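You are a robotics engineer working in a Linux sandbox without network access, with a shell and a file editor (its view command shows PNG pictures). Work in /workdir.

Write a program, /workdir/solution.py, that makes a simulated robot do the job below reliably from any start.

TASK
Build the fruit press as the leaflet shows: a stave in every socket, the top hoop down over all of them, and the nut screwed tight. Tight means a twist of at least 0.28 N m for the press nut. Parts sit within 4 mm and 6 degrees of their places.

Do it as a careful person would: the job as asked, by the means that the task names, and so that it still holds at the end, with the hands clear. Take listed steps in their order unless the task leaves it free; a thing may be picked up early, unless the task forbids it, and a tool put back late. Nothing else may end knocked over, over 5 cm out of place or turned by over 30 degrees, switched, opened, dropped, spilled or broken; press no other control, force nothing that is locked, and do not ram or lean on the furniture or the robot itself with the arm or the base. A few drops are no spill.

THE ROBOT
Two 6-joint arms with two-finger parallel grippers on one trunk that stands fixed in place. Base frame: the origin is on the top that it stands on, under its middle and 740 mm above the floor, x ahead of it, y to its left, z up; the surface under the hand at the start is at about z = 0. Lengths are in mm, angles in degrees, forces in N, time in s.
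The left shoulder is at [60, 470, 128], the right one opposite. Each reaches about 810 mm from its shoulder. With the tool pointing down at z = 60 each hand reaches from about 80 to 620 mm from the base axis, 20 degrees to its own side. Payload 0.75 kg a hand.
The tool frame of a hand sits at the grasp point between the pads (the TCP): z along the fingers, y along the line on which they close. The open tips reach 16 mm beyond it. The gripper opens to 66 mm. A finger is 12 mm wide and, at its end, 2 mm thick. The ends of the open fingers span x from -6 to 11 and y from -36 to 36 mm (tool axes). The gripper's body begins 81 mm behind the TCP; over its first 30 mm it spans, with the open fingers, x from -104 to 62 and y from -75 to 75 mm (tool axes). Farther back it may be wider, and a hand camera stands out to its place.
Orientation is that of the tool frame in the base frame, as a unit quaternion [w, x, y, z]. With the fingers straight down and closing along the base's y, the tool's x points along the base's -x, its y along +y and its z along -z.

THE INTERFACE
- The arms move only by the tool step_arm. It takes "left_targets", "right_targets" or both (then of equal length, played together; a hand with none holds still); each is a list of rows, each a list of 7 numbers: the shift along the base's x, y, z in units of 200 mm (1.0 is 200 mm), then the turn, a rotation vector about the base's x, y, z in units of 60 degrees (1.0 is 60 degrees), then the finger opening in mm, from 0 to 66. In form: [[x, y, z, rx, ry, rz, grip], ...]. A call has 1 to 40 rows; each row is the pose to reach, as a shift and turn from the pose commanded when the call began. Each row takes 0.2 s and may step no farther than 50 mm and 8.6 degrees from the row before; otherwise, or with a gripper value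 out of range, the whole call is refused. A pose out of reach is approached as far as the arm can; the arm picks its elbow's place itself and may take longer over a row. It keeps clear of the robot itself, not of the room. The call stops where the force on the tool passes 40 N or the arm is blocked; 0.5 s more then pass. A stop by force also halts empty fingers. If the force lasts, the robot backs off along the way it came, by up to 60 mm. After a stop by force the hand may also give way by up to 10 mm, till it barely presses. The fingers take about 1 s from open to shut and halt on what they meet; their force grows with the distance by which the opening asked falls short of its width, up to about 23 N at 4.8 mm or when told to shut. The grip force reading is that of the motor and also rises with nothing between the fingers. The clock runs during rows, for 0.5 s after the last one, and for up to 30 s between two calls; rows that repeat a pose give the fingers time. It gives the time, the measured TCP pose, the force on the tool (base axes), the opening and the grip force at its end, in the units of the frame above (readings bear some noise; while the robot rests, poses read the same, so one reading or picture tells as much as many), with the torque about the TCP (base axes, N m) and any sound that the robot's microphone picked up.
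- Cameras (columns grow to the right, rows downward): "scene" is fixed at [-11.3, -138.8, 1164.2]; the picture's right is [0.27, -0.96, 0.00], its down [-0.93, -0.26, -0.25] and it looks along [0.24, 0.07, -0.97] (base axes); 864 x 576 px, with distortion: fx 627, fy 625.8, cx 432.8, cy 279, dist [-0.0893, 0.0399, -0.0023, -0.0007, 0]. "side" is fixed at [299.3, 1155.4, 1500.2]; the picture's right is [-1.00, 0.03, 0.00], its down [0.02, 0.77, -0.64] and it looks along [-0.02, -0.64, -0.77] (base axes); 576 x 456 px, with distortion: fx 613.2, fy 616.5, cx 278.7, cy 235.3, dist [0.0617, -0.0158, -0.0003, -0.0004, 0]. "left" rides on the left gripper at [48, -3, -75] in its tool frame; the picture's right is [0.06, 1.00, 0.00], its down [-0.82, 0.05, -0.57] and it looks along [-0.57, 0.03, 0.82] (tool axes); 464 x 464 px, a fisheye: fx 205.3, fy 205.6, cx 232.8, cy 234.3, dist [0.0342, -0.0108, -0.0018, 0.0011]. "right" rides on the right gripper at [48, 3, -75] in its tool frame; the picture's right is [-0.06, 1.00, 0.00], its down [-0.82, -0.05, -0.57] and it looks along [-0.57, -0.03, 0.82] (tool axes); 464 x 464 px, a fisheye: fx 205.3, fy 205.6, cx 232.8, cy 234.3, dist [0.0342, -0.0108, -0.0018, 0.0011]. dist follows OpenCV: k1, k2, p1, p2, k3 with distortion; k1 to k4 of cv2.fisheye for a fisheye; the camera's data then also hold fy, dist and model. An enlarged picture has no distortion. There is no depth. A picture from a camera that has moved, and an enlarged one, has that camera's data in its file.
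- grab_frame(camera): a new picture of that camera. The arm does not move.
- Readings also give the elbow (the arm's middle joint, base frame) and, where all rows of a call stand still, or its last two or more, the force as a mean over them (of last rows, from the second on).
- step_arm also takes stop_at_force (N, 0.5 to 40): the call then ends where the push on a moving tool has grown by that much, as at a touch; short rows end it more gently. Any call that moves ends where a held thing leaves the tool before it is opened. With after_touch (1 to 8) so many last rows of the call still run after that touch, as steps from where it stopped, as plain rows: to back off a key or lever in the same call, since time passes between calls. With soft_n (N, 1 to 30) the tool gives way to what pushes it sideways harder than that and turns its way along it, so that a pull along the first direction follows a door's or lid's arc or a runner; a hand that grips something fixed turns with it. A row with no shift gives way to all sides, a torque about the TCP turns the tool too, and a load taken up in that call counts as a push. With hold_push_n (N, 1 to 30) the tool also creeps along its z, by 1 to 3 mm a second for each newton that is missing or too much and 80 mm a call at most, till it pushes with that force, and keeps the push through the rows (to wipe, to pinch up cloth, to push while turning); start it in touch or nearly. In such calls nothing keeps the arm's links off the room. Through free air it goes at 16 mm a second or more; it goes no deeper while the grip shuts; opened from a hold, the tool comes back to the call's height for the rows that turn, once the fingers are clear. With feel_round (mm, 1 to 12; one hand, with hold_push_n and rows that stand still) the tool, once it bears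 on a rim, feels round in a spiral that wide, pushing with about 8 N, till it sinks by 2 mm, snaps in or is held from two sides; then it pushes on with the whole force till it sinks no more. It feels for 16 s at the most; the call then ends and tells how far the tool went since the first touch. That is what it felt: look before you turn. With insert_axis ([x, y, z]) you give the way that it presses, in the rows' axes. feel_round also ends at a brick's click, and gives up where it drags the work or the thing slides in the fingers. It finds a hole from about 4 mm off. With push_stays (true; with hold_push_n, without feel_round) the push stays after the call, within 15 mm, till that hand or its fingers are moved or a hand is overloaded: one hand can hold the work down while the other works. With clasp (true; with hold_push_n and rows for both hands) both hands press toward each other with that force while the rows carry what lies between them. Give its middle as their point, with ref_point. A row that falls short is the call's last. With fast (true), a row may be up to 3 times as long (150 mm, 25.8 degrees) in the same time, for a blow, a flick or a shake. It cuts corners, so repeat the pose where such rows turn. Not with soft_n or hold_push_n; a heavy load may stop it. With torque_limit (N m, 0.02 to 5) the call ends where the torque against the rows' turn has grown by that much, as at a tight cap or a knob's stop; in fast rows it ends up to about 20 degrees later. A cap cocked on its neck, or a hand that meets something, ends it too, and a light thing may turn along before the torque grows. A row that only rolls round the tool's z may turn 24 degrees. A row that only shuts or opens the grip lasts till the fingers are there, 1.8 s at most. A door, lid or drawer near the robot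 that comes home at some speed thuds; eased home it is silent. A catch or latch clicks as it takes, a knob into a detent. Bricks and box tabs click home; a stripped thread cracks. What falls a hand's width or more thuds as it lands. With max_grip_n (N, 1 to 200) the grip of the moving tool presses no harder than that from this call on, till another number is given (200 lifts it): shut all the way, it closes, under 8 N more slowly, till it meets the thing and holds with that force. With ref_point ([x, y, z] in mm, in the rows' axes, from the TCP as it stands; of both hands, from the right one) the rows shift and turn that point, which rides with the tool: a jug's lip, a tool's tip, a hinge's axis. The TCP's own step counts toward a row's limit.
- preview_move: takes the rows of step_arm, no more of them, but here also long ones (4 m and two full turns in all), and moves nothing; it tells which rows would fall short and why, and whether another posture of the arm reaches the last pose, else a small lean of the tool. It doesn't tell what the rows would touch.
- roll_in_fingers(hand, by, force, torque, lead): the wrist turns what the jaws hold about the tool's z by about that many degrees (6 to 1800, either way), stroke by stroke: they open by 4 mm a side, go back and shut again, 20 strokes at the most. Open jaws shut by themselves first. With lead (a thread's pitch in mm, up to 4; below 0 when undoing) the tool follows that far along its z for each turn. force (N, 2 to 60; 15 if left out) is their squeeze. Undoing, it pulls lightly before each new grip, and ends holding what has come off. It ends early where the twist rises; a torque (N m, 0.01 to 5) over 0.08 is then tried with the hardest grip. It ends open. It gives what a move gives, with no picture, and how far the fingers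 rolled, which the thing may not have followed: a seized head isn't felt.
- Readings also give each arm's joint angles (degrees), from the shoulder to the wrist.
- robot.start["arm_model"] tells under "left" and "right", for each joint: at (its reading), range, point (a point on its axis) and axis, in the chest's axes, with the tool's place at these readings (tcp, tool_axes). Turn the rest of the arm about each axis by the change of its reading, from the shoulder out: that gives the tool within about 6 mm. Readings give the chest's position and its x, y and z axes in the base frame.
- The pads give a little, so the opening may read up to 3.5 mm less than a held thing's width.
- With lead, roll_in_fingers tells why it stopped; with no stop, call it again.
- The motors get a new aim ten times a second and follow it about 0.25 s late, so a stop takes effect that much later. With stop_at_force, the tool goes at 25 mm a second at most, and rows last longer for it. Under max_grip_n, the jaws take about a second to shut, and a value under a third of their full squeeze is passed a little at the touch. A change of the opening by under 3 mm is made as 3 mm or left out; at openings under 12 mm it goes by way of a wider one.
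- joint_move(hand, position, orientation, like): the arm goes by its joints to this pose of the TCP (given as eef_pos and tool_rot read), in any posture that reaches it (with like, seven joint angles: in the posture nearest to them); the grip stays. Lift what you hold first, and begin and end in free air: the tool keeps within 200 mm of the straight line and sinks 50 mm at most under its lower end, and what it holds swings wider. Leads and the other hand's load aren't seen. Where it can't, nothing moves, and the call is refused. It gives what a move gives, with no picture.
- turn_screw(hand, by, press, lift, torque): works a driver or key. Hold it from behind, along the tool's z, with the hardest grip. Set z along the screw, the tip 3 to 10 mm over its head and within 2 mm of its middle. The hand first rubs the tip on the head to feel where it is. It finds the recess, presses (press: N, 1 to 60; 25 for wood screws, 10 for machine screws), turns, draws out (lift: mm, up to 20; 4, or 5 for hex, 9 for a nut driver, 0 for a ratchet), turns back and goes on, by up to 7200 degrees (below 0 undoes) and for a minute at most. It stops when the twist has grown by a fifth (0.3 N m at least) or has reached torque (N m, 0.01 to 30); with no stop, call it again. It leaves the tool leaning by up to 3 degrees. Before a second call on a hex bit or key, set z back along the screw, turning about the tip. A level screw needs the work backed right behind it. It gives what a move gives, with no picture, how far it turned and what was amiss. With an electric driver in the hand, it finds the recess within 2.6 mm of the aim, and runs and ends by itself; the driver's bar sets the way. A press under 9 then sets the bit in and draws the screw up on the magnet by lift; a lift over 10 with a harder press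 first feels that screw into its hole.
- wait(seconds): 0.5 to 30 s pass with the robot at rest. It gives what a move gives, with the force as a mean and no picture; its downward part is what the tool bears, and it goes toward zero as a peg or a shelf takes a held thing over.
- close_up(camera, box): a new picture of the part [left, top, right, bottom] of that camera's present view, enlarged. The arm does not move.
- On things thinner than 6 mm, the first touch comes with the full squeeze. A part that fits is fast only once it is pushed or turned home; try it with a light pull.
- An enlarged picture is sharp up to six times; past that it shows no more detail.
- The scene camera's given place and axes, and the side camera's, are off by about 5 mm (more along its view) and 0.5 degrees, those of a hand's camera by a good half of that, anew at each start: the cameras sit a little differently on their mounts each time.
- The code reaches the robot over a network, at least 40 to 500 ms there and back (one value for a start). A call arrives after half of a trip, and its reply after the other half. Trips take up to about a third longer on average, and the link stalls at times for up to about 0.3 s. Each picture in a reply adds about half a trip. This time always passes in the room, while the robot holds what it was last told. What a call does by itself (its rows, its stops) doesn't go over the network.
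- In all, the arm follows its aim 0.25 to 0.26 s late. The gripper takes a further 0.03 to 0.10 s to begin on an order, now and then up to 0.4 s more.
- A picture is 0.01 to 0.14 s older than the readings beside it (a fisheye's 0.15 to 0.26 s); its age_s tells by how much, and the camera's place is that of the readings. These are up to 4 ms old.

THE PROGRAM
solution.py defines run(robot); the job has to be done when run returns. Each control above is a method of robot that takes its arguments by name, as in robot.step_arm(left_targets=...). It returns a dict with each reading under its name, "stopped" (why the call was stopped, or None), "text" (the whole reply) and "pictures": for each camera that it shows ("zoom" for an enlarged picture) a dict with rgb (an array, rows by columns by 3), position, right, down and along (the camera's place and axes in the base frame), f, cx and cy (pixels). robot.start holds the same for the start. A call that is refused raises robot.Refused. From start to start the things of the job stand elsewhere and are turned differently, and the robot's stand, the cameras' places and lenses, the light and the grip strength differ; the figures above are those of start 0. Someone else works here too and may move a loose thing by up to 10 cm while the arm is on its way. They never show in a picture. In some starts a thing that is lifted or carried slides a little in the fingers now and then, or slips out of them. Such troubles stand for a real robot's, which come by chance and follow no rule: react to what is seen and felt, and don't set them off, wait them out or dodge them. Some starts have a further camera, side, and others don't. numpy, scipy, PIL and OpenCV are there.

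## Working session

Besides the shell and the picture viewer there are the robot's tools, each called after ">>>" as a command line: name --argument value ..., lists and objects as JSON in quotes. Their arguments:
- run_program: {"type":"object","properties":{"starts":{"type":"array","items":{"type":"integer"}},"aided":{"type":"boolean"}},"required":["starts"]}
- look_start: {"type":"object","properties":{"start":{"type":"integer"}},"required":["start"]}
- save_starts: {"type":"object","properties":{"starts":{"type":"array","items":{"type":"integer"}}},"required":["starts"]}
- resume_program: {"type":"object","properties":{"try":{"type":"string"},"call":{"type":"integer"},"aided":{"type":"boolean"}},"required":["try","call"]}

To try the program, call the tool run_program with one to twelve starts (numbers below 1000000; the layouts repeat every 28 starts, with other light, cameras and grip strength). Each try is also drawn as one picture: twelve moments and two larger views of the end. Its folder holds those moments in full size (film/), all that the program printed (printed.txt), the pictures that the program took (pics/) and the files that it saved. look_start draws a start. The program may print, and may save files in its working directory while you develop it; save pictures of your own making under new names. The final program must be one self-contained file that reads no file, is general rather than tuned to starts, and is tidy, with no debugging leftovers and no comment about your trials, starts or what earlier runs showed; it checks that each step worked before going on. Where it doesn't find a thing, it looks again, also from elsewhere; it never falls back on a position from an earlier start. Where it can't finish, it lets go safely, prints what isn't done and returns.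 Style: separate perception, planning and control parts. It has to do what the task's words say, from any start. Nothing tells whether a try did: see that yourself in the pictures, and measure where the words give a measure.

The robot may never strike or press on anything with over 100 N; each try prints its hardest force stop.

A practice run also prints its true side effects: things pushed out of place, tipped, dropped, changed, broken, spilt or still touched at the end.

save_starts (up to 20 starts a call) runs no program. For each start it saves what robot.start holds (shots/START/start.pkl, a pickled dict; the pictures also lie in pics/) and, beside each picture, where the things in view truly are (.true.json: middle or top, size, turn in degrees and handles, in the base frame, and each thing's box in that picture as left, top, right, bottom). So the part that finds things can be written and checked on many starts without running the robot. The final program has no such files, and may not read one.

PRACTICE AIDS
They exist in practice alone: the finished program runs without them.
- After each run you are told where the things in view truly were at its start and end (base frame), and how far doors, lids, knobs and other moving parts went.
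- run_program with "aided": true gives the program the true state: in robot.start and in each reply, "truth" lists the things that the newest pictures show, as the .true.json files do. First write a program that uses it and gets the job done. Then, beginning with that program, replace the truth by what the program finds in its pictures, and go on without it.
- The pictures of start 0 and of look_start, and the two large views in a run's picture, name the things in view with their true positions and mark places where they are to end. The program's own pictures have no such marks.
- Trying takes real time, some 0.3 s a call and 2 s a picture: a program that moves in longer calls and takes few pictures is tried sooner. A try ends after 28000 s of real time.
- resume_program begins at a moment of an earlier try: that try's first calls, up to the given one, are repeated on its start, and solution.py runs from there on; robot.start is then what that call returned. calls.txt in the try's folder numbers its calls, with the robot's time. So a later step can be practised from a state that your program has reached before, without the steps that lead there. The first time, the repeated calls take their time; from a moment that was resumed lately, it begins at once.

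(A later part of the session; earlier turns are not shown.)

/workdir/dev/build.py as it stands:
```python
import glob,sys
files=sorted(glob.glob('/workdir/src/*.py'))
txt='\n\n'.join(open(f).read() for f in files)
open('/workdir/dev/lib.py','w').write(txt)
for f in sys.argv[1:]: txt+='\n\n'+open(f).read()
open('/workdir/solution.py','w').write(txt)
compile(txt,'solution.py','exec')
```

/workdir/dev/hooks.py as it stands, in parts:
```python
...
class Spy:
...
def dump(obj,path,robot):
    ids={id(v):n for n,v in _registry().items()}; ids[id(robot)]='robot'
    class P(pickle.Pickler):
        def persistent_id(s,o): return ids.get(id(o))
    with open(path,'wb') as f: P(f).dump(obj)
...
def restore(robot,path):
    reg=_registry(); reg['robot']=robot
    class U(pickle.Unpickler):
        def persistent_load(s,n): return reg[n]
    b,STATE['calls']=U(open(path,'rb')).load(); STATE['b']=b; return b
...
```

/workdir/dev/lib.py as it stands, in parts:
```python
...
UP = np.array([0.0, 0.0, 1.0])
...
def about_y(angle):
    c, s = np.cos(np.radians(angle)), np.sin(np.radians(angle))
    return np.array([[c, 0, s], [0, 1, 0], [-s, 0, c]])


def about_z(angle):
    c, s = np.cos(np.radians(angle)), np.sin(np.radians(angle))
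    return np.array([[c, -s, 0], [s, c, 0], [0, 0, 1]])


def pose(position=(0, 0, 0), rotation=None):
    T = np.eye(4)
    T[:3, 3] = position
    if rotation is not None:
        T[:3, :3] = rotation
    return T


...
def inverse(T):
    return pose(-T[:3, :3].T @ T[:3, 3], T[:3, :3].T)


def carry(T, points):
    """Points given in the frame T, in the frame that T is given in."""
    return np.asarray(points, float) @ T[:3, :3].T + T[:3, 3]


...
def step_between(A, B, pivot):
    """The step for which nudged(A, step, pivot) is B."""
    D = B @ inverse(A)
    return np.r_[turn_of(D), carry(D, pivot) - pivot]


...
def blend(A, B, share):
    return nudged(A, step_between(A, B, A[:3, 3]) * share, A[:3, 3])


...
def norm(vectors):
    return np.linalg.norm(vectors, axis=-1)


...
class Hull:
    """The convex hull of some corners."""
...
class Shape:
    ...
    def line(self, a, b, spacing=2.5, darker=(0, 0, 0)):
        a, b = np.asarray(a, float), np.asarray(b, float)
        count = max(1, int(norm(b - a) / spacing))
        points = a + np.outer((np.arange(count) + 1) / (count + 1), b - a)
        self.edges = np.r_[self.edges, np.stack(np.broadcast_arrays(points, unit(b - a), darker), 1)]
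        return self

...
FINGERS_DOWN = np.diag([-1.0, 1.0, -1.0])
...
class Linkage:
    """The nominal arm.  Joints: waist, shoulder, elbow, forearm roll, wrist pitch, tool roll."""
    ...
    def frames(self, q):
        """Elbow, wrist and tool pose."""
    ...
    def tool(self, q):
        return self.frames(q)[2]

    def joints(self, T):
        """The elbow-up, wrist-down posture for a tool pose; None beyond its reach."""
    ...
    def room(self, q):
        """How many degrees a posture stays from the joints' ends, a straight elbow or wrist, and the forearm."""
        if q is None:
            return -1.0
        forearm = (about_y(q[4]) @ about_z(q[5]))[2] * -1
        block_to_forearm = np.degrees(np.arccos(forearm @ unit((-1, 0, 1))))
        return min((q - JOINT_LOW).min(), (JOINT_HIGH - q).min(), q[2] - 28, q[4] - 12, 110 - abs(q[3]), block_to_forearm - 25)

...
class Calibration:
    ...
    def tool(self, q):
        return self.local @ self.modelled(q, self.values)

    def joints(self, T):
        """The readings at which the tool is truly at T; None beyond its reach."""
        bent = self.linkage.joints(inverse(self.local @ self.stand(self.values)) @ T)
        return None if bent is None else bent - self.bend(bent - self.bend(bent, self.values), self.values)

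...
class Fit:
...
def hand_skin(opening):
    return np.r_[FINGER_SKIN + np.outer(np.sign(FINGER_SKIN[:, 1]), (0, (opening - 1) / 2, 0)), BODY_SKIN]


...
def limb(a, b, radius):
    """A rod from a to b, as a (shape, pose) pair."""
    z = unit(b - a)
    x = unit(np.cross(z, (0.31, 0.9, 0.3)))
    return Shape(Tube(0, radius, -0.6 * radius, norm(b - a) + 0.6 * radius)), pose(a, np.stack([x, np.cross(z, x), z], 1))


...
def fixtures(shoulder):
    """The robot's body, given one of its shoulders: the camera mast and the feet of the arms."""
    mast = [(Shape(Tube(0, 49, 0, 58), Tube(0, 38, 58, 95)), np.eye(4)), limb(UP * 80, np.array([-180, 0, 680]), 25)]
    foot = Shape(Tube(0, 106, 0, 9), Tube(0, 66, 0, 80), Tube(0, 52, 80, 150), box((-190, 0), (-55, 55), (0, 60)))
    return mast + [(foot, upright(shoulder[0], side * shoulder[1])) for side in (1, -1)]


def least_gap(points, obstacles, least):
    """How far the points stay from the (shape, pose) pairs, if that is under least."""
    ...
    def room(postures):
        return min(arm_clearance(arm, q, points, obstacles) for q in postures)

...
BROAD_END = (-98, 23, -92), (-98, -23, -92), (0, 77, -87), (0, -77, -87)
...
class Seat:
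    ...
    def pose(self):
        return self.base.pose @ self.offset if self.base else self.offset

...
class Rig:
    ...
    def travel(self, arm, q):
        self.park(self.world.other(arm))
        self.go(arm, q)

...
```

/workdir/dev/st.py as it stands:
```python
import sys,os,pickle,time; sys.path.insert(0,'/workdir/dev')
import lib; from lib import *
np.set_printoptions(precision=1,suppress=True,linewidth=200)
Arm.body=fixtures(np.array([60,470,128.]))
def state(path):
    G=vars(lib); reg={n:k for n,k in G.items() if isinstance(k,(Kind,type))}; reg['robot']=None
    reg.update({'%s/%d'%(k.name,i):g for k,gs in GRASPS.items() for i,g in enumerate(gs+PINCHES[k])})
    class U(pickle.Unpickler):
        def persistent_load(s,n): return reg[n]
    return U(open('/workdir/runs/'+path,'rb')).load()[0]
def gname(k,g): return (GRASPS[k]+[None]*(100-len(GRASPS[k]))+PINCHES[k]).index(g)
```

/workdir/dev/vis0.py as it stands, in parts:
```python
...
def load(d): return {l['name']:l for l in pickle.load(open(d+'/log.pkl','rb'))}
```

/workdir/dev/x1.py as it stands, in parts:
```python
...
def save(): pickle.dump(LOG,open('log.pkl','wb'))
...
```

View /workdir/v/a.png

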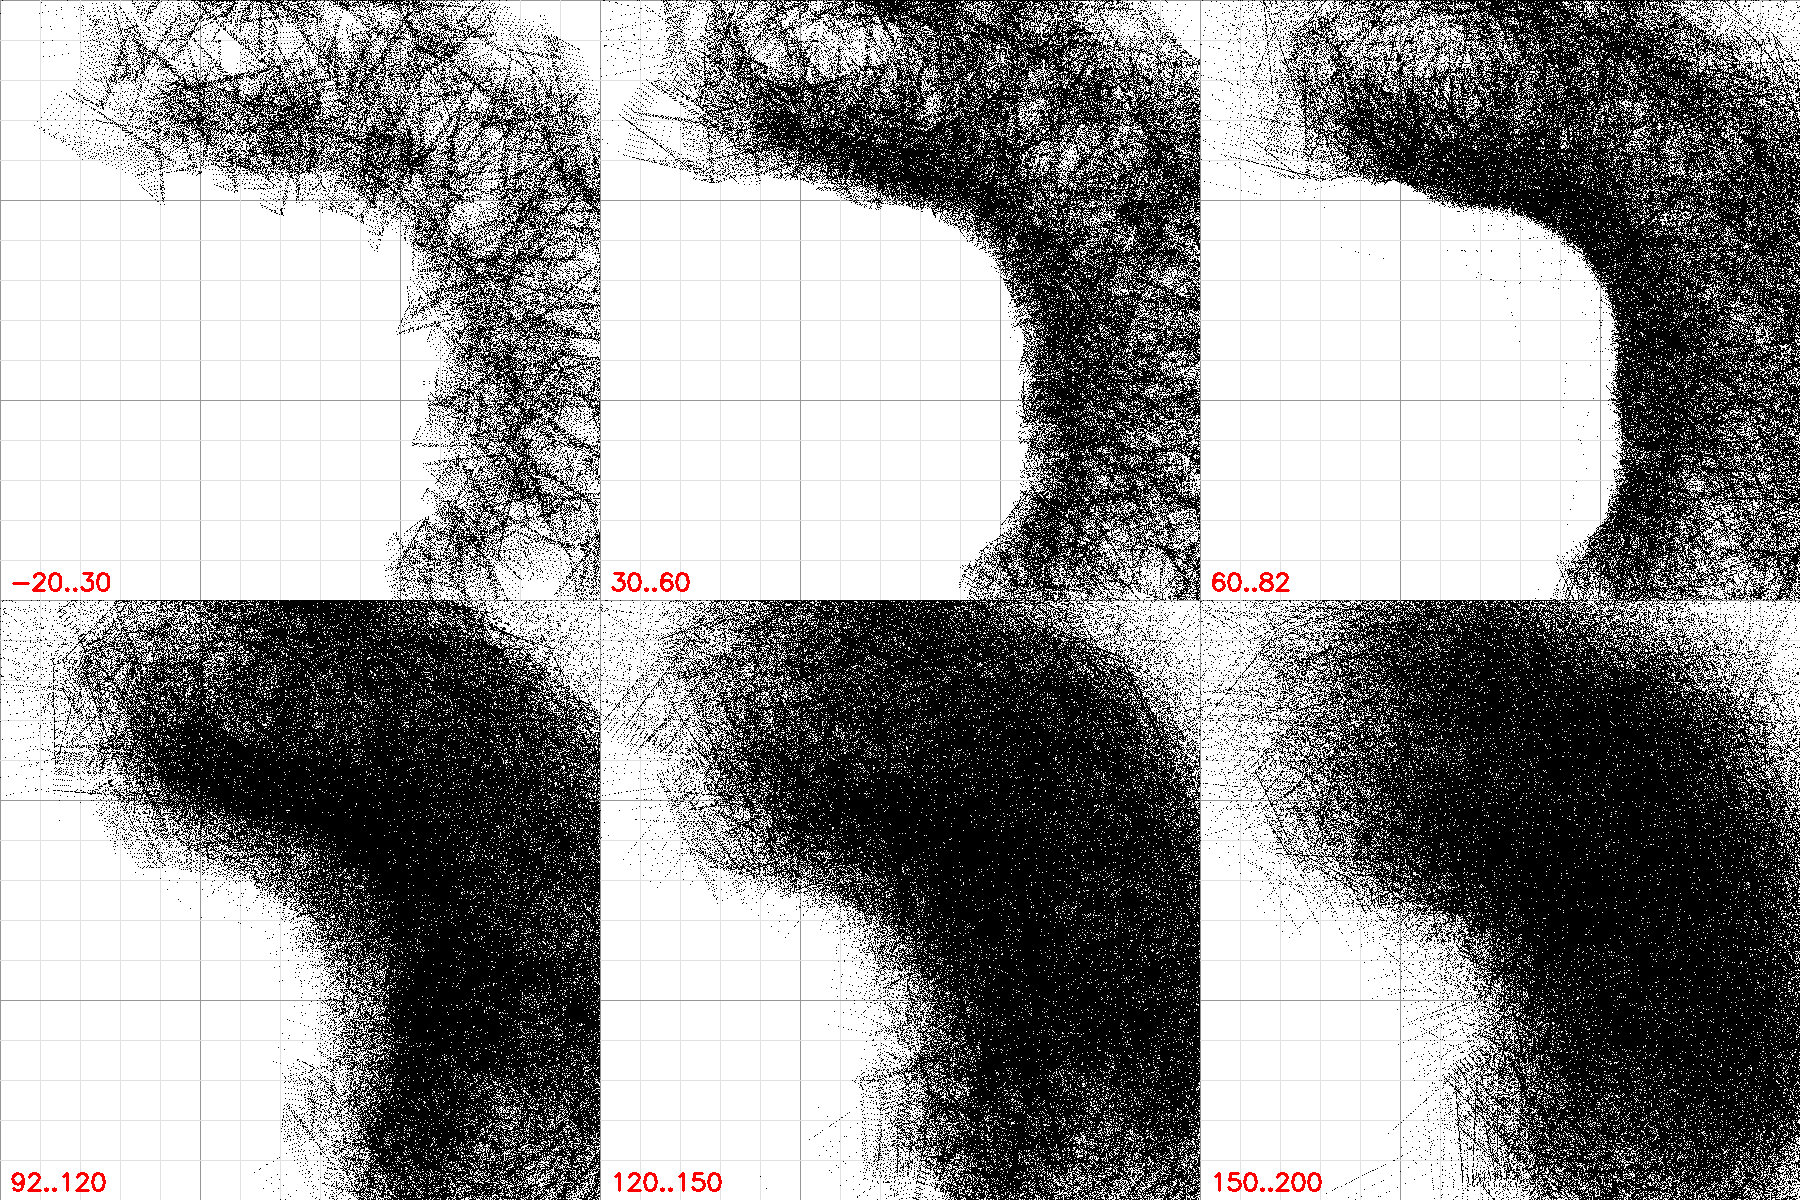

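```bash
cd /workdir/dev; cat > /tmp/t.py <<'E'
from st import *
out=pickle.load(open('/tmp/bound.pkl','rb')); S=np.array([60,-470,0.]); lk=Linkage(S+UP*128)
Ts=np.array([T for T,*_ in out]); hit=np.array([o[1] for o in out])==1
def boxgap(P,X,Y,Z):
    d=np.stack([P[...,0]-X,np.abs(P[...,1])-Y,P[...,2]-Z],-1); return norm(np.maximum(d,0))+np.minimum(d.max(-1),0)
def world(pts): return pts@Ts[:,:3,:3].transpose(0,2,1)+(Ts[:,:3,3]-S)[:,None]
def rep(name,g): print(name,'hit',np.percentile(g[hit],[0,2,10,25,50,75,90,98,100]),'free',np.percentile(g[~hit],[0,5,25]))
pts=hand_skin(66); W=world(pts)
for X,Y,Z in ((102,102,80),(102,102,72),(100,100,79)): rep((X,Y,Z),boxgap(W,X,Y,Z).min(1))
g=boxgap(W,102,102,80); i=g.argmin(1); g=g.min(1)
for k in np.argsort(-g*hit)[:25]: print(round(g[k],1),pts[i[k]],W[k,i[k]],lk.joints(Ts[k]))
print()
for k in np.argsort(g)[:25]: print(round(g[k],1),hit[k],pts[i[k]],W[k,i[k]],lk.joints(Ts[k]))
E
export OMP_NUM_THREADS=1 PYTHONPATH=/workdir/dev:$PYTHONPATH; python3 /tmp/t.py
```

```text
(102, 102, 80) hit [-19.7 -15.2  -9.5  -3.    4.6   8.1  11.   20.9  72.1] free [-19.2  -9.9   3.1]
(102, 102, 72) hit [-19.7 -13.   -7.3  -0.    8.7  14.2  17.5  27.7  78.9] free [-18.5  -8.8   6.5]
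(100, 100, 79) hit [-17.7 -13.3  -7.7  -1.5   6.3   9.6  12.6  22.5  74. ] free [-17.6  -7.9   4.9]
72.1 [-6.9 40.6  1.8] [141.3 -23.7 140.4] [  43.   -70.   156.6  -28.8   68.7 -127.7]
56.0 [  8.5 -34.7  16. ] [ 37.6  93.  136. ] [152.  -58.4 151.6 -32.8  96.3 105.3]
43.5 [ -5.4 -39.1   5.6] [ -2.3 122.7 118.3] [ 10.9 -62.  159.2  37.9  84.5  85.3]
37.8 [ -6.9 -40.6   1.8] [127.8  57.3 107.6] [ -6.3 -58.  156.2  12.5  61.3 147.8]
34.5 [-16.3  53.4 -25.3] [121.7 -90.9 108.3] [  -0.9  -52.4  160.9  -24.4   45.5 -134.2]
34.3 [-1.6 33.  16. ] [ 91.6 -82.1 114.3] [  19.4  -69.1  156.8  -26.4   79.1 -115.1]
32.4 [ -3.1 -33.4  12. ] [105.3 128.1  98.8] [ 35.  -56.5 156.4   3.9  55.4 170.8]
30.5 [ -1.6 -34.7  16. ] [122.5  88.8 102.5] [  27.   -60.   154.9   -3.3   64.2 -170.9]
29.5 [-27.  -59.2 -52. ] [125.9 106.4  96.8] [  20.7  -37.   159.    -4.5   38.2 -168.8]
29.1 [-1.6 33.  16. ] [ 79.3  53.9 109.1] [100.6 -39.1 151.5 -29.7  89.3 -50.9]
26.9 [ -1.6 -34.7  16. ] [-20.7 108.1 106.2] [ 31.4 -60.4 156.5  28.6  83.   90.1]
23.9 [  8.5 -34.7  16. ] [ 83.1 -67.7 103.9] [ 30.6 -59.9 156.6 -29.9  83.3  91.7]
23.3 [-11.6  47.  -11.8] [113.3 -15.4 100.4] [ 59.3 -50.  161.4 -39.2  72.  -78.2]
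22.9 [ 13.7 -41.9  -1.1] [114.5  23.2  99.2] [ 76.7 -50.1 159.4 -37.8  74.8 102. ]
21.4 [-98.   -3.3 -92. ] [ 62.4  46.1 101.4] [ 53.3 -29.4 158.4   8.9  37.8 151.5]
20.5 [-10.6 -45.7  -8.9] [114.  102.2  96.6] [  7.9 -52.3 159.8  21.5  50.1 134. ]
20.3 [-98.   -3.3 -92. ] [ 91.2   2.8 100.3] [  2.2 -43.2 161.5  27.3  28.2 139.1]
20.3 [ 13.7 -41.9  -1.1] [ 13.5 111.7  97.8] [146.6 -46.4 158.3 -37.1  75.7 107.7]
19.5 [ -9.7 -35.1  -6.1] [ 81.2 114.6  95. ] [  9.4 -53.2 161.   32.5  59.  106.5]
19.2 [  8.5 -34.7  16. ] [ 40.  101.5  99.2] [137.  -40.5 154.5 -34.6  85.4 123.6]
19.1 [ -1.6 -34.7  16. ] [108.2  85.4  98.1] [  32.5  -58.   153.8   -5.4   70.7 -158.2]
19.0 [-98.   -3.3 -92. ] [59.9 53.1 99. ] [ 50.  -33.  159.2  11.2  33.5 154.8]
19.0 [  8.5 -34.7  16. ] [86.1 25.5 99. ] [ 67.  -51.8 152.9 -21.8  80.8  97.1]
18.8 [  8.5 -34.7  16. ] [113.3 -58.4  95. ] [  1.6 -81.6 162.7  -8.7  65.5  15.3]
18.5 [  9.7 -36.2  12.2] [115.7 -35.5  92.4] [ 51.6 -76.3 163.  -29.6  77.1  63.2]

-19.7 True [13.7 41.9 -1.1] [81.9 82.3 38.6] [ 49.2  -0.4 141.6 -13.1  71.6 -14.6]
-19.2 False [ 28.5 -59.  -44.4] [ 82.7 -82.8  53.5] [-34.3 -11.  151.7   6.8  47.6  26.9]
-18.0 True [  8.5 -34.7  16. ] [ 84.  -83.5  33.3] [-27.7 -19.2 149.7  -0.   67.1  -0.1]
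-18.0 True [ -3.7 -59.1 -38.7] [82.8 84.  61.1] [ 30.3 -11.2 150.2  27.2  57.1  43.5]
-17.6 True [-23.5  60.2 -44. ] [84.4 79.3 60.3] [  28.8  -10.9  150.9   18.3   48.8 -130.8]
-17.4 True [12.2 39.2  4.7] [84.6 84.  27.3] [ 50.6  -8.9 146.6 -12.7  62.2 -23.1]
-16.7 True [-19.  -57.2 -33.1] [83.4 85.3 63.1] [ 76.1 -11.4 151.5 -29.8  55.1 134.2]
-16.6 True [ 26.  -53.5 -36.9] [82.8 85.4 61.9] [ 73.5 -20.4 155.9  -0.4  56.1  -1.4]
-16.5 True [ 23.5  59.1 -38.7] [79.6 85.5 62.9] [  34.2   -8.6  148.2   30.9   68.7 -146.8]
-15.9 True [ 11.8 -39.1   5.6] [85.  86.1 63.5] [ 54.5  -4.4 138.3   5.1  81.4   6.3]
-15.9 True [-16.3  53.4 -25.3] [ 85.6 -86.1  57.7] [ -40.8    0.3  141.8   12.5   71.5 -166.6]
-15.9 True [16.  40.1 -6.7] [86.1 84.1 60.9] [ 25.4 -36.6 156.7   0.1  58.7  -4.5]
-15.9 True [-107.2   23.  -111.2] [81.4 86.1 62.6] [ 35.5 -12.9 156.8 -53.6  25.8 -85.5]
-15.7 True [ 17.6  62.  -52. ] [84.8 86.3 64.2] [  49.5  -15.3  152.6   10.8   44.6 -107.7]
-15.7 True [ 18.8 -52.1 -22.4] [84.9 84.9 64.3] [ 69.5 -10.1 147.6 -33.1  71.6 144.7]
-15.6 True [-10.6 -55.3 -29.1] [86.4 84.7 61.8] [ 51.5 -20.5 151.9  -3.2  48.8  95.3]
-14.8 True [ 15.7 -47.4 -11.7] [ 87.1 -82.   65.2] [-28.2 -29.7 153.1  -0.2  56.4  34. ]
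-14.8 True [ -1.3 -56.9 -32.5] [85.1 87.2 64.3] [ 44.3 -18.  150.5  11.9  52.3  58.3]
-14.4 True [12.4 34.2  2. ] [86.4 87.6 64.2] [ 29.  -53.1 161.2   0.2  57.8  -0.7]
-14.3 True [ 24.   57.2 -36.4] [87.5 87.3 65.7] [ 26.2 -24.1 154.9  14.4  43.6 -66.6]
-14.3 True [-11.8 -47.9 -12.9] [87.7 83.2 65.6] [ 51.3 -10.6 143.8 -16.2  68.8 152.2]
-14.2 True [ -3.  -60.9 -47.1] [87.7 87.8 62.1] [ 54.8  -8.4 148.9 -24.   54.1 137.9]
-14.1 True [ 2.  37.9  9.1] [87.  87.9 64.3] [ 72.5 -16.5 145.3 -23.5  72.7 -38.9]
-14.1 False [ 67.   11.  -73.6] [87.9 75.8 64. ] [ 45.1 -17.7 158.1  10.3  29.9 -35.6]
-14.0 True [  8.5 -34.7  16. ] [88.  80.9 48. ] [ 26.6  -4.1 139.6  16.6  77.6  20. ]
```

```bash
cd /workdir/dev; cat > /tmp/t.py <<'E'
from st import *
out=pickle.load(open('/tmp/bound.pkl','rb')); S=np.array([60,-470,0.]); lk=Linkage(S+UP*128)
Ts=np.array([T for T,*_ in out]); hit=np.array([o[1] for o in out])==1
pts=hand_skin(66); W=pts@Ts[:,:3,:3].transpose(0,2,1)+(Ts[:,:3,3]-S)[:,None]
Q=np.array([lk.joints(T) for T in Ts])
def gap(p):
    X,Y,D,Z=p; x,y,z=W[...,0],np.abs(W[...,1]),W[...,2]
    return np.max([x-X,y-Y,(x+y)/2**.5-D,z-Z],0)
def rep(name,g): print(name,'hit',np.percentile(g[hit],[0,2,10,25,50,75,90,98,100]),'free',np.percentile(g[~hit],[0,5,25]))
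r=least_squares(lambda p:gap(p).min(1)[hit],[110,110,120,88],loss='cauchy',f_scale=2,diff_step=0.01); print(r.x)
g=gap(r.x); i=g.argmin(1); g=g.min(1); rep('oct',g)
def gap2(p):
    X,Y,R,Z=p; x,y,z=W[...,0],np.abs(W[...,1]),W[...,2]
    return np.max([x-X,y-Y,np.hypot(x,y)-R,z-Z],0)
r2=least_squares(lambda p:gap2(p).min(1)[hit],[110,110,120,88],loss='cauchy',f_scale=2,diff_step=0.01); print(r2.x); rep('round',gap2(r2.x).min(1))
for k in np.argsort(-g*hit)[:70:2]:
    T=Ts[k]; P=W[k]+S; el=lk.frames(Q[k])[0]; s,U=limb(lk.shoulder,el,1)
    d=s.gap(carry(inverse(U),P)); j=d.argmin()
    print(round(g[k],1),pts[i[k]],W[k,i[k]],Q[k],'| upper %.0f'%d[j],pts[j],'broad %.0f'%norm(carry(T,BROAD_END)-lk.shoulder).min())
E
export OMP_NUM_THREADS=1 PYTHONPATH=/workdir/dev:$PYTHONPATH; python3 /tmp/t.py
```

```text
[107.1  97.3 112.8  87.3]
oct hit [-10.7  -7.1  -3.2  -1.4   0.    2.6   6.6  17.6  48.7] free [-3.7 -0.7  4.8]
[107.7 103.2 114.9  87.1]
round hit [-13.5  -8.3  -5.   -1.9  -0.    1.9   4.7  17.3  48.9] free [-3.9 -2.1  4.2]
48.7 [  8.5 -34.7  16. ] [ 37.6  93.  136. ] [152.  -58.4 151.6 -32.8  96.3 105.3] | upper 52 [ 31. -62. -52.] broad 107
31.2 [-12.7  35.9 -14.1] [137.8  63.7 118.4] [ 35.  -56.5 156.4   3.9  55.4 170.8] | upper 39 [-109.   -13.8 -115. ] broad 44
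27.6 [ -6.8 -34.3   1.9] [113.3  85.2 113.8] [  27.   -60.   154.9   -3.3   64.2 -170.9] | upper 40 [-98.    9.9 -92. ] broad 45
26.6 [-20.2  38.  -34.1] [123.5 -73.6 113.6] [  -0.9  -52.4  160.9  -24.4   45.5 -134.2] | upper 33 [-109.   23. -115.] broad 52
23.0 [-27.  40. -52.] [130.    7.4  95.9] [  21.3  -36.1  158.3   -3.2   45.6 -167.5] | upper 36 [-109.   23. -115.] broad 52
22.1 [-21.   -5.1 -75.7] [124.2  66.1 109.4] [  25.9  -30.   157.5   -2.7   43.4 -166.6] | upper 43 [-109.   23. -115.] broad 60
20.6 [ -6.7 -41.3   1.6] [127.6  58.  107.9] [ -6.3 -58.  156.2  12.5  61.3 147.8] | upper 35 [-98. -23. -92.] broad 37
18.1 [-10.6  35.5  -8. ] [101.9 -82.5 105.4] [ -20.4  -52.   154.8   -2.9   62.8 -168.7] | upper 41 [-98.   16.4 -92. ] broad 44
16.6 [  8.5 -34.7  16. ] [ 83.1 -67.7 103.9] [ 30.6 -59.9 156.6 -29.9  83.3  91.7] | upper 53 [ 31. -62. -52.] broad 91
14.8 [-13.2 -49.4 -16.7] [ 64.7 111.6 102. ] [  9.4 -53.2 161.   32.5  59.  106.5] | upper 46 [-105.3  -23.  -107.3] broad 50
14.1 [-98.   -3.3 -92. ] [ 62.4  46.1 101.4] [ 53.3 -29.4 158.4   8.9  37.8 151.5] | upper 52 [-109.  -23. -115.] broad 72
13.5 [-2.7 33.2 12.9] [120.3  18.6 100.8] [  32.5  -58.   153.8   -5.4   70.7 -158.2] | upper 39 [-98.  23. -92.] broad 51
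12.8 [ -1.6 -34.7  16. ] [  7.8 110.1  63.9] [ 90.6 -13.3 141.3 -11.   80.8 162.7] | upper 95 [-98. -23. -92.] broad 121
12.4 [ 13.5 -37.1   0.9] [107.3 -69.7  98.8] [ 40.1 -71.3 164.8 -38.3  75.3  77.4] | upper 35 [ 67. -11. -92.] broad 105
11.9 [  8.5 -34.7  16. ] [ 40.  101.5  99.2] [137.  -40.5 154.5 -34.6  85.4 123.6] | upper 47 [ 21. -77. -74.] broad 70
11.8 [-98.   -3.3 -92. ] [59.9 53.1 99. ] [ 50.  -33.  159.2  11.2  33.5 154.8] | upper 56 [-109.  -23. -115.] broad 79
11.6 [-34. -26. -85.] [118.7  46.3  96. ] [ 13.7 -20.  156.6   1.5  40.3 161.9] | upper 54 [-109.  -23. -115.] broad 72
11.4 [-25.1 -39.4 -47.1] [ 68.6 107.   98.6] [ 37.  -40.8 159.1   8.1  45.9 155. ] | upper 32 [-109.  -23. -115.] broad 48
11.1 [-9.9 44.5 -6.9] [118.2 -15.3  97.5] [ 59.3 -50.  161.4 -39.2  72.  -78.2] | upper 56 [-21.  77. -99.] broad 68
10.4 [ 13.5 -37.1   0.9] [117.   27.6  97.7] [ 76.7 -50.1 159.4 -37.8  74.8 102. ] | upper 57 [ 21. -77. -94.] broad 83
10.3 [ 18.5  37.1 -14.2] [  1.5 107.5  95.2] [ 75.4 -32.4 149.7  -2.   70.8 -12.6] | upper 76 [ 67.  11. -69.] broad 147
10.2 [-25.8 -61.4 -49.3] [ -5.2 107.5  95.8] [ 79.3 -26.2 152.3   2.6  52.3 128.2] | upper 101 [-21. -77. -89.] broad 104
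9.8 [ 31.  62. -52.] [-12.2 107.1  77.7] [ 85.2 -18.  152.4  -4.2  49.8 -35.5] | upper 114 [ 21.   77.  -90.7] broad 136
9.7 [ 31.  62. -52.] [ -0.9 107.   92.6] [ 85.6  -9.8 146.5 -13.   64.6 -22.6] | upper 112 [ 31.  62. -52.] broad 143
8.7 [ 13.  -42.6  -1.3] [ -6.9 106.   94.5] [105.3 -35.4 148.2 -13.   70.1 105.8] | upper 81 [  4.2 -77.  -74. ] broad 89
8.6 [ 8.5 33.  16. ] [99.1 38.7 95.9] [-40.9 -58.2 156.9  27.6  79.6 -89. ] | upper 51 [ 31.  62. -52.] broad 87
8.2 [-27. -62. -52.] [ -1.3 104.4  95.5] [ 68.7 -30.6 155.4   8.2  49.6 128.2] | upper 83 [-102.4  -23.  -101.2] broad 85
7.7 [  8.5 -33.   16. ] [113.6 -56.8  95. ] [  1.6 -81.6 162.7  -8.7  65.5  15.3] | upper 23 [ 67.   -3.7 -84.3] broad 118
7.5 [-1.6 33.  16. ] [63.9 54.1 94.8] [ 95.3 -26.9 149.4 -25.8  89.1 -35. ] | upper 59 [ 21.  77. -74.] broad 81
7.3 [ 21.   40.1 -21.8] [114.4  54.5  93. ] [-25.7 -65.9 167.7  35.2  54.9 -62.7] | upper 51 [ 67.  11. -92.] broad 114
7.2 [ 12.9  47.4 -11.7] [ 17.4 104.3  94.5] [105.1 -26.4 148.  -18.8  69.9 -52. ] | upper 83 [ 21.  77. -74.] broad 95
7.1 [ 23.   52.7 -28.4] [-27.1 104.4  92.8] [ 80.1 -38.9 155.3   3.   58.5 -27.9] | upper 74 [ 67.   11.  -73.6] broad 129
7.1 [-1.6 33.  16. ] [-0.3 75.5 94.3] [109.6 -35.7 147.5 -13.8  85.3 -36.8] | upper 56 [ 19.8  54.5 -27.3] broad 100
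7.0 [ 31.  62. -52.] [  6.5 104.3  70.5] [ 85.8  -2.5 147.2 -16.7  61.1 -20.4] | upper 118 [ 31.  62. -52.] broad 145
6.9 [ 31.  62. -52.] [ 20.3 104.2  86.7] [101.6 -16.2 151.7 -19.4  53.3 -52.9] | upper 93 [ 21.   77.  -90.7] broad 102
```

```bash
cd /workdir; cat > dev/e_prev.py <<'E'
def experiment(robot):
    b=restore(robot,'/workdir/runs/030_start30/state_40.pkl'); rng=np.random.default_rng(0); out=[]
    arm=b.arms[1]; b.travel(arm,np.array([50.,0,100,0,80,0])); S=arm.linkage.shoulder
    origin=arm.linkage.tool(arm.command)
    while len(out)<700:
        h=rng.uniform(-120,50); R=about_z(rng.uniform(0,360))@about_y(rng.uniform(-40,40))@FINGERS_DOWN; d=about_z(h)[:,0]
        if len(out)%3==0: r=rng.uniform(50,130); A=pose(d*(r+40)+UP*200,R); B=pose(d*r+UP*5,R)
        else: z=rng.uniform(10,110 if len(out)%3==1 else 300); A=pose(d*230+UP*z,R); B=pose((-0.3*max(0,z-50),0,z),R)
        qs=[arm.linkage.joints(blend(A,B,s)) for s in (0,0.35,0.7,1)]
        if any(arm.linkage.room(q)<2 for q in qs): continue
        qa=qs[0]; path=[arm.linkage.tool(arm.command+(qa-arm.command)*s) for s in (0.25,0.5,0.75)]+[A,B]
        steps=[step_between(origin,T,origin[:3,3]) for T in path]
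        try: r=robot.r.preview_move(right_targets=[[*map(float,s[3:]/200),*map(float,s[:3]/60),66.0] for s in steps]); t=r['text']
        except Exception as e: t='EXC '+str(e); r={}
        out.append((A,B,t))
    pickle.dump(out,open('prev.pkl','wb'))
E
python3 dev/build.py dev/hooks.py dev/e_prev.py
```

```text
(no output)
```

>>> resume_program --try "030_start30" --call 40

```text
start 30: the program ran to its end; ended at 254 s after 701 calls; force stops 0; side effects: none; picture: runs/032_start30/film.png
truly, at the start (base frame, mm): strainer disc middle [165.0, -11.0, 8.0], turned 70.0 degrees; lower hoop middle [461.0, 418.0, 10.0], turned 70.0 degrees; top hoop middle [394.0, -496.0, 10.0], turned -73.0 degrees; oak stave middle [178.0, 137.0, 61.0], turned 7.0 degrees; oak stave middle [223.0, 143.0, 61.0], turned 7.0 degrees; oak stave middle [268.0, 149.0, 61.0], turned 7.0 degrees; oak stave middle [312.0, 154.0, 61.0], turned 7.0 degrees; oak stave middle [357.0, 160.0, 61.0], turned 7.0 degrees; oak stave middle [250.0, 228.0, 61.0], turned 9.0 degrees; oak stave middle [294.0, 235.0, 61.0], turned 9.0 degrees; oak stave middle [339.0, 242.0, 61.0], turned 9.0 degrees; oak stave middle [383.0, 249.0, 61.0], turned 9.0 degrees; oak stave middle [428.0, 256.0, 61.0], turned 9.0 degrees; press plate middle [365.0, -215.0, 13.0], turned 63.0 degrees; press block middle [237.0, -212.0, 20.0], turned 174.0 degrees; press block middle [134.0, -339.0, 20.0], turned -6.0 degrees
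truly, at the end (base frame, mm): strainer disc middle [165.0, -11.0, 8.0], turned 70.0 degrees; lower hoop middle [461.0, 418.0, 10.0], turned 70.0 degrees; top hoop middle [394.0, -496.0, 10.0], turned -73.0 degrees; oak stave middle [178.0, 137.0, 61.0], turned 7.0 degrees; oak stave middle [223.0, 143.0, 61.0], turned 7.0 degrees; oak stave middle [268.0, 149.0, 61.0], turned 7.0 degrees; oak stave middle [312.0, 154.0, 61.0], turned 7.0 degrees; oak stave middle [357.0, 160.0, 61.0], turned 7.0 degrees; oak stave middle [250.0, 228.0, 61.0], turned 9.0 degrees; oak stave middle [294.0, 235.0, 61.0], turned 9.0 degrees; oak stave middle [339.0, 242.0, 61.0], turned 9.0 degrees; oak stave middle [383.0, 249.0, 61.0], turned 9.0 degrees; oak stave middle [428.0, 256.0, 61.0], turned 9.0 degrees; press plate middle [365.0, -215.0, 13.0], turned 63.0 degrees; press block middle [237.0, -212.0, 20.0], turned 174.0 degrees; press block middle [134.0, -339.0, 20.0], turned -6.0 degrees
```

```bash
cd /workdir/dev; cat > /tmp/t.py <<'E'
from st import *; import re,collections
D=pickle.load(open('/workdir/runs/032_start30/prev.pkl','rb'))
print(collections.Counter(re.sub(r'[-\d.]+','#',t)[:100] for _,_,t in D).most_common(12))
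S=np.array([60,-470,128.]); lk=Linkage(S); pts=hand_skin(66); out=[]
for A,B,t in D:
    m=re.search(r"short: row 5 \(row 5: the arm would meet the robot's body; short by ([\d.]+) mm and ([\d.]+) deg",t)
    if m:
        d=float(m[1]); L=norm((A-B)[:3,3]); 
        if d<L-2: out.append((blend(B,A,d/L),1,d,float(m[2])))
    elif 'short' not in t: out.append((B,0,0,0))
pickle.dump(out,open('/tmp/bound2.pkl','wb'))
print(len(out),sum(o[1] for o in out))
body=fixtures(S)
rows=[]
for T,hit,d,a in out:
    P=carry(T,pts); g=np.min([s.gap(carry(inverse(U),P)) for s,U in body],0); i=g.argmin(); q=lk.joints(T)
    el,wr,_=lk.frames(q); fa=least_gap(np.linspace(el,wr,20),body,200)
    rows.append((hit,g[i],fa,*pts[i],*P[i]))
rows=np.array(rows)
print('hit gap pct',np.percentile(rows[rows[:,0]==1,1],[0,5,25,50,75,95,100]),'free',np.percentile(rows[rows[:,0]==0,1],[0,5,25,50]))
h=rows[rows[:,0]==1]; print(h[np.argsort(-h[:,1])][:120:4])
P=np.concatenate([carry(T,pts) for T,hit,d,a in out])
ims=[]
for lo,hi in ((-20,30),(30,60),(60,95),(100,150),(150,220),(220,300)):
    im=np.full((500,600,3),255,np.uint8)
    for k in range(0,600,40):
        cv2.line(im,(0,k),(600,k),(225,225,225) if k%200 else (150,150,150)); cv2.line(im,(k,0),(k,640),(225,225,225) if k%200 else (150,150,150))
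    p=P[(P[:,2]>lo)&(P[:,2]<hi)]; x=(200+2*p[:,0]).astype(int); y=(200-2*p[:,1]).astype(int); k=(x>=0)&(x<600)&(y>=0)&(y<500); im[y[k],x[k]]=0
    cv2.putText(im,'%d..%d'%(lo,hi),(10,30),0,0.8,(255,0,0),2); ims.append(im)
from PIL import Image
Image.fromarray(np.vstack([np.hstack(ims[:3]),np.hstack(ims[3:])])).save('/workdir/v/a.png')
E
export OMP_NUM_THREADS=1 PYTHONPATH=/workdir/dev:$PYTHONPATH; python3 /tmp/t.py
```

```text
[("right hand would fall short: row # (row #: the arm would meet the robot's body; short by # mm and # ", 571), ('every row is in reach', 62), ('right hand would fall short: row #, # (row #: joint # at its end (# is at the shoulder); short by # ', 47), ("right hand would fall short: row #, # (row #: the arm would meet the robot's body; short by # mm and", 16), ("right hand would fall short: row #, #, # (row #: the arm would meet the robot's body; short by # mm ", 4)]
629 567
hit gap pct [-23.8 -11.1  -6.8  -4.2  -1.9   2.9  28.2] free [-7.3 -1.7  3.7  9.5]
[[   1.    28.2   39.3   36.   -26.  -135.   -16.6   38.2  264.6]
 [   1.     7.6  176.9   -1.6  -33.    16.    56.2    6.4   31.5]
 [   1.     6.   163.2   12.2   39.2    4.7   54.9    2.7   47.4]
 [   1.     5.5  146.7  -20.2   55.4  -34.2   24.1  -48.9   54.4]
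 [   1.     4.6  173.5  -14.3   50.8  -19.6   52.6    9.8   58.6]
 [   1.     3.9  169.2   -1.6   33.    16.    46.   -26.1   20.7]
 [   1.     3.2  125.4   -8.9   43.2   -4.     6.7  -51.6   59. ]
 [   1.     3.   102.6 -109.    -4.6 -115.     6.3   11.9  147.2]
 [   1.     2.7  142.7  -20.   -58.5  -36.    40.1  -31.8   59.5]
 [   1.     2.5  145.5   -4.7   38.7    7.3   51.2    1.2   59. ]
 [   1.     2.3  119.5  -14.3   50.8  -19.6   -1.7  -50.9   59.2]
 [   1.     2.   140.    10.8  -38.7    7.3   40.5  -31.    57.9]
 [   1.     2.   135.1   -4.7  -38.7    7.3   32.2  -39.5   58.2]
 [   1.     1.7   97.6   13.   -42.6   -1.3  -18.6  -47.2   57.3]
 [   1.     1.5  100.2 -109.   -23.  -115.    11.    11.1  127.2]
 [   1.     1.3  132.4   18.5   48.9  -17.3   42.3  -26.8   58.8]
 [   1.     1.   145.9  -13.2   49.4  -16.7   48.8  -10.8   56.7]
 [   1.     0.5  127.5  -22.7   59.9  -42.2   14.   -35.9   94.9]
 [   1.     0.4  120.9  -21.    77.   -75.7   20.4  -32.5   89.1]
 [   1.     0.3   87.  -109.    23.  -115.    34.   -17.7   75.7]
 [   1.     0.2  125.3 -104.6  -13.8 -105.8   34.6  -16.4   94.5]
 [   1.     0.1  126.6 -109.     4.6 -115.   -25.3   -2.3  251.3]
 [   1.    -0.1  109.2   -5.   -55.3  -29.1  -14.5  -46.6   57. ]
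 [   1.    -0.4  119.1  -18.   -55.9  -30.2   45.   -18.    57.6]
 [   1.    -0.5  118.2    4.2   62.   -52.    37.5   -0.9   93.3]
 [   1.    -0.7   71.5 -109.    23.  -115.   -15.8    6.   214.8]
 [   1.    -0.8   70.5 -109.   -23.  -115.    15.1  -34.    84.3]
 [   1.    -0.9  130.6 -109.   -13.8 -115.   -18.7  -11.7  215.8]
 [   1.    -0.9  111.   -91.6   23.   -95.1    5.5    1.3  145.3]
 [   1.    -1.    44.4  -34.    26.  -113.6  -13.9  -21.3  165. ]]
```

```bash
cd /workdir/dev; cat > /tmp/t.py <<'E'
from st import *
out=pickle.load(open('/tmp/bound.pkl','rb')); S=np.array([60,-470,0.]); lk=Linkage(S+UP*128)
Ts=np.array([T for T,*_ in out]); hit=np.array([o[1] for o in out])==1
pts=hand_skin(66); W=pts@Ts[:,:3,:3].transpose(0,2,1)+(Ts[:,:3,3]-S)[:,None]
Q=np.array([lk.joints(T) for T in Ts]); ok=Q[:,2]<152
W=W[ok]; hit=hit[ok]; W=[w[(norm(w[:,:2])<150)&(w[:,2]<125)] for w in W]
def rep(name,g): print(name,'hit',np.percentile(g[hit],[0,2,10,25,50,75,90,98,100]),'free',np.percentile(g[~hit],[0,5,25]))
def gap(p):
    H=Hull([(x,s*y,z) for x,y in ((p[0],p[1]),(p[2],p[3]),(p[4],p[5]),(-190,p[6])) for s in (1,-1) for z in (-30,p[7])])
    return np.array([H.gap(w).min() if len(w) else 40 for w in W])
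p=np.array([110,50,78,90,30,104,112,89.]); rep('first',gap(p))
r=least_squares(lambda p:gap(p)[hit],p,loss='cauchy',f_scale=2,diff_step=0.01); print(r.x); rep('fit',gap(r.x))
for p in ([109,52,86,84,45,100,125,88],[110,55,88,86,45,102,125,89]): rep(p,gap(p))
E
export OMP_NUM_THREADS=1 PYTHONPATH=/workdir/dev:$PYTHONPATH; python3 /tmp/t.py
```

```text
first hit [-11.6  -6.1  -4.5  -3.2  -2.   -0.3   2.    5.   40. ] free [-3.3 -0.1  4.6]
[107.8  48.2  78.8  85.7  -5.9 -52.6 159.7  87.5]
fit hit [-23.8  -4.3  -2.   -1.2   0.    1.3   3.2   5.   40. ] free [-15.6   1.    6. ]
[109, 52, 86, 84, 45, 100, 125, 88] hit [-10.6  -5.5  -3.9  -2.6  -1.5   0.2   2.4   5.1  40. ] free [-4.4 -0.3  5.3]
[110, 55, 88, 86, 45, 102, 125, 89] hit [-11.6  -7.4  -5.6  -4.4  -2.9  -1.    1.2   3.6  40. ] free [-6.  -2.3  4.1]
```

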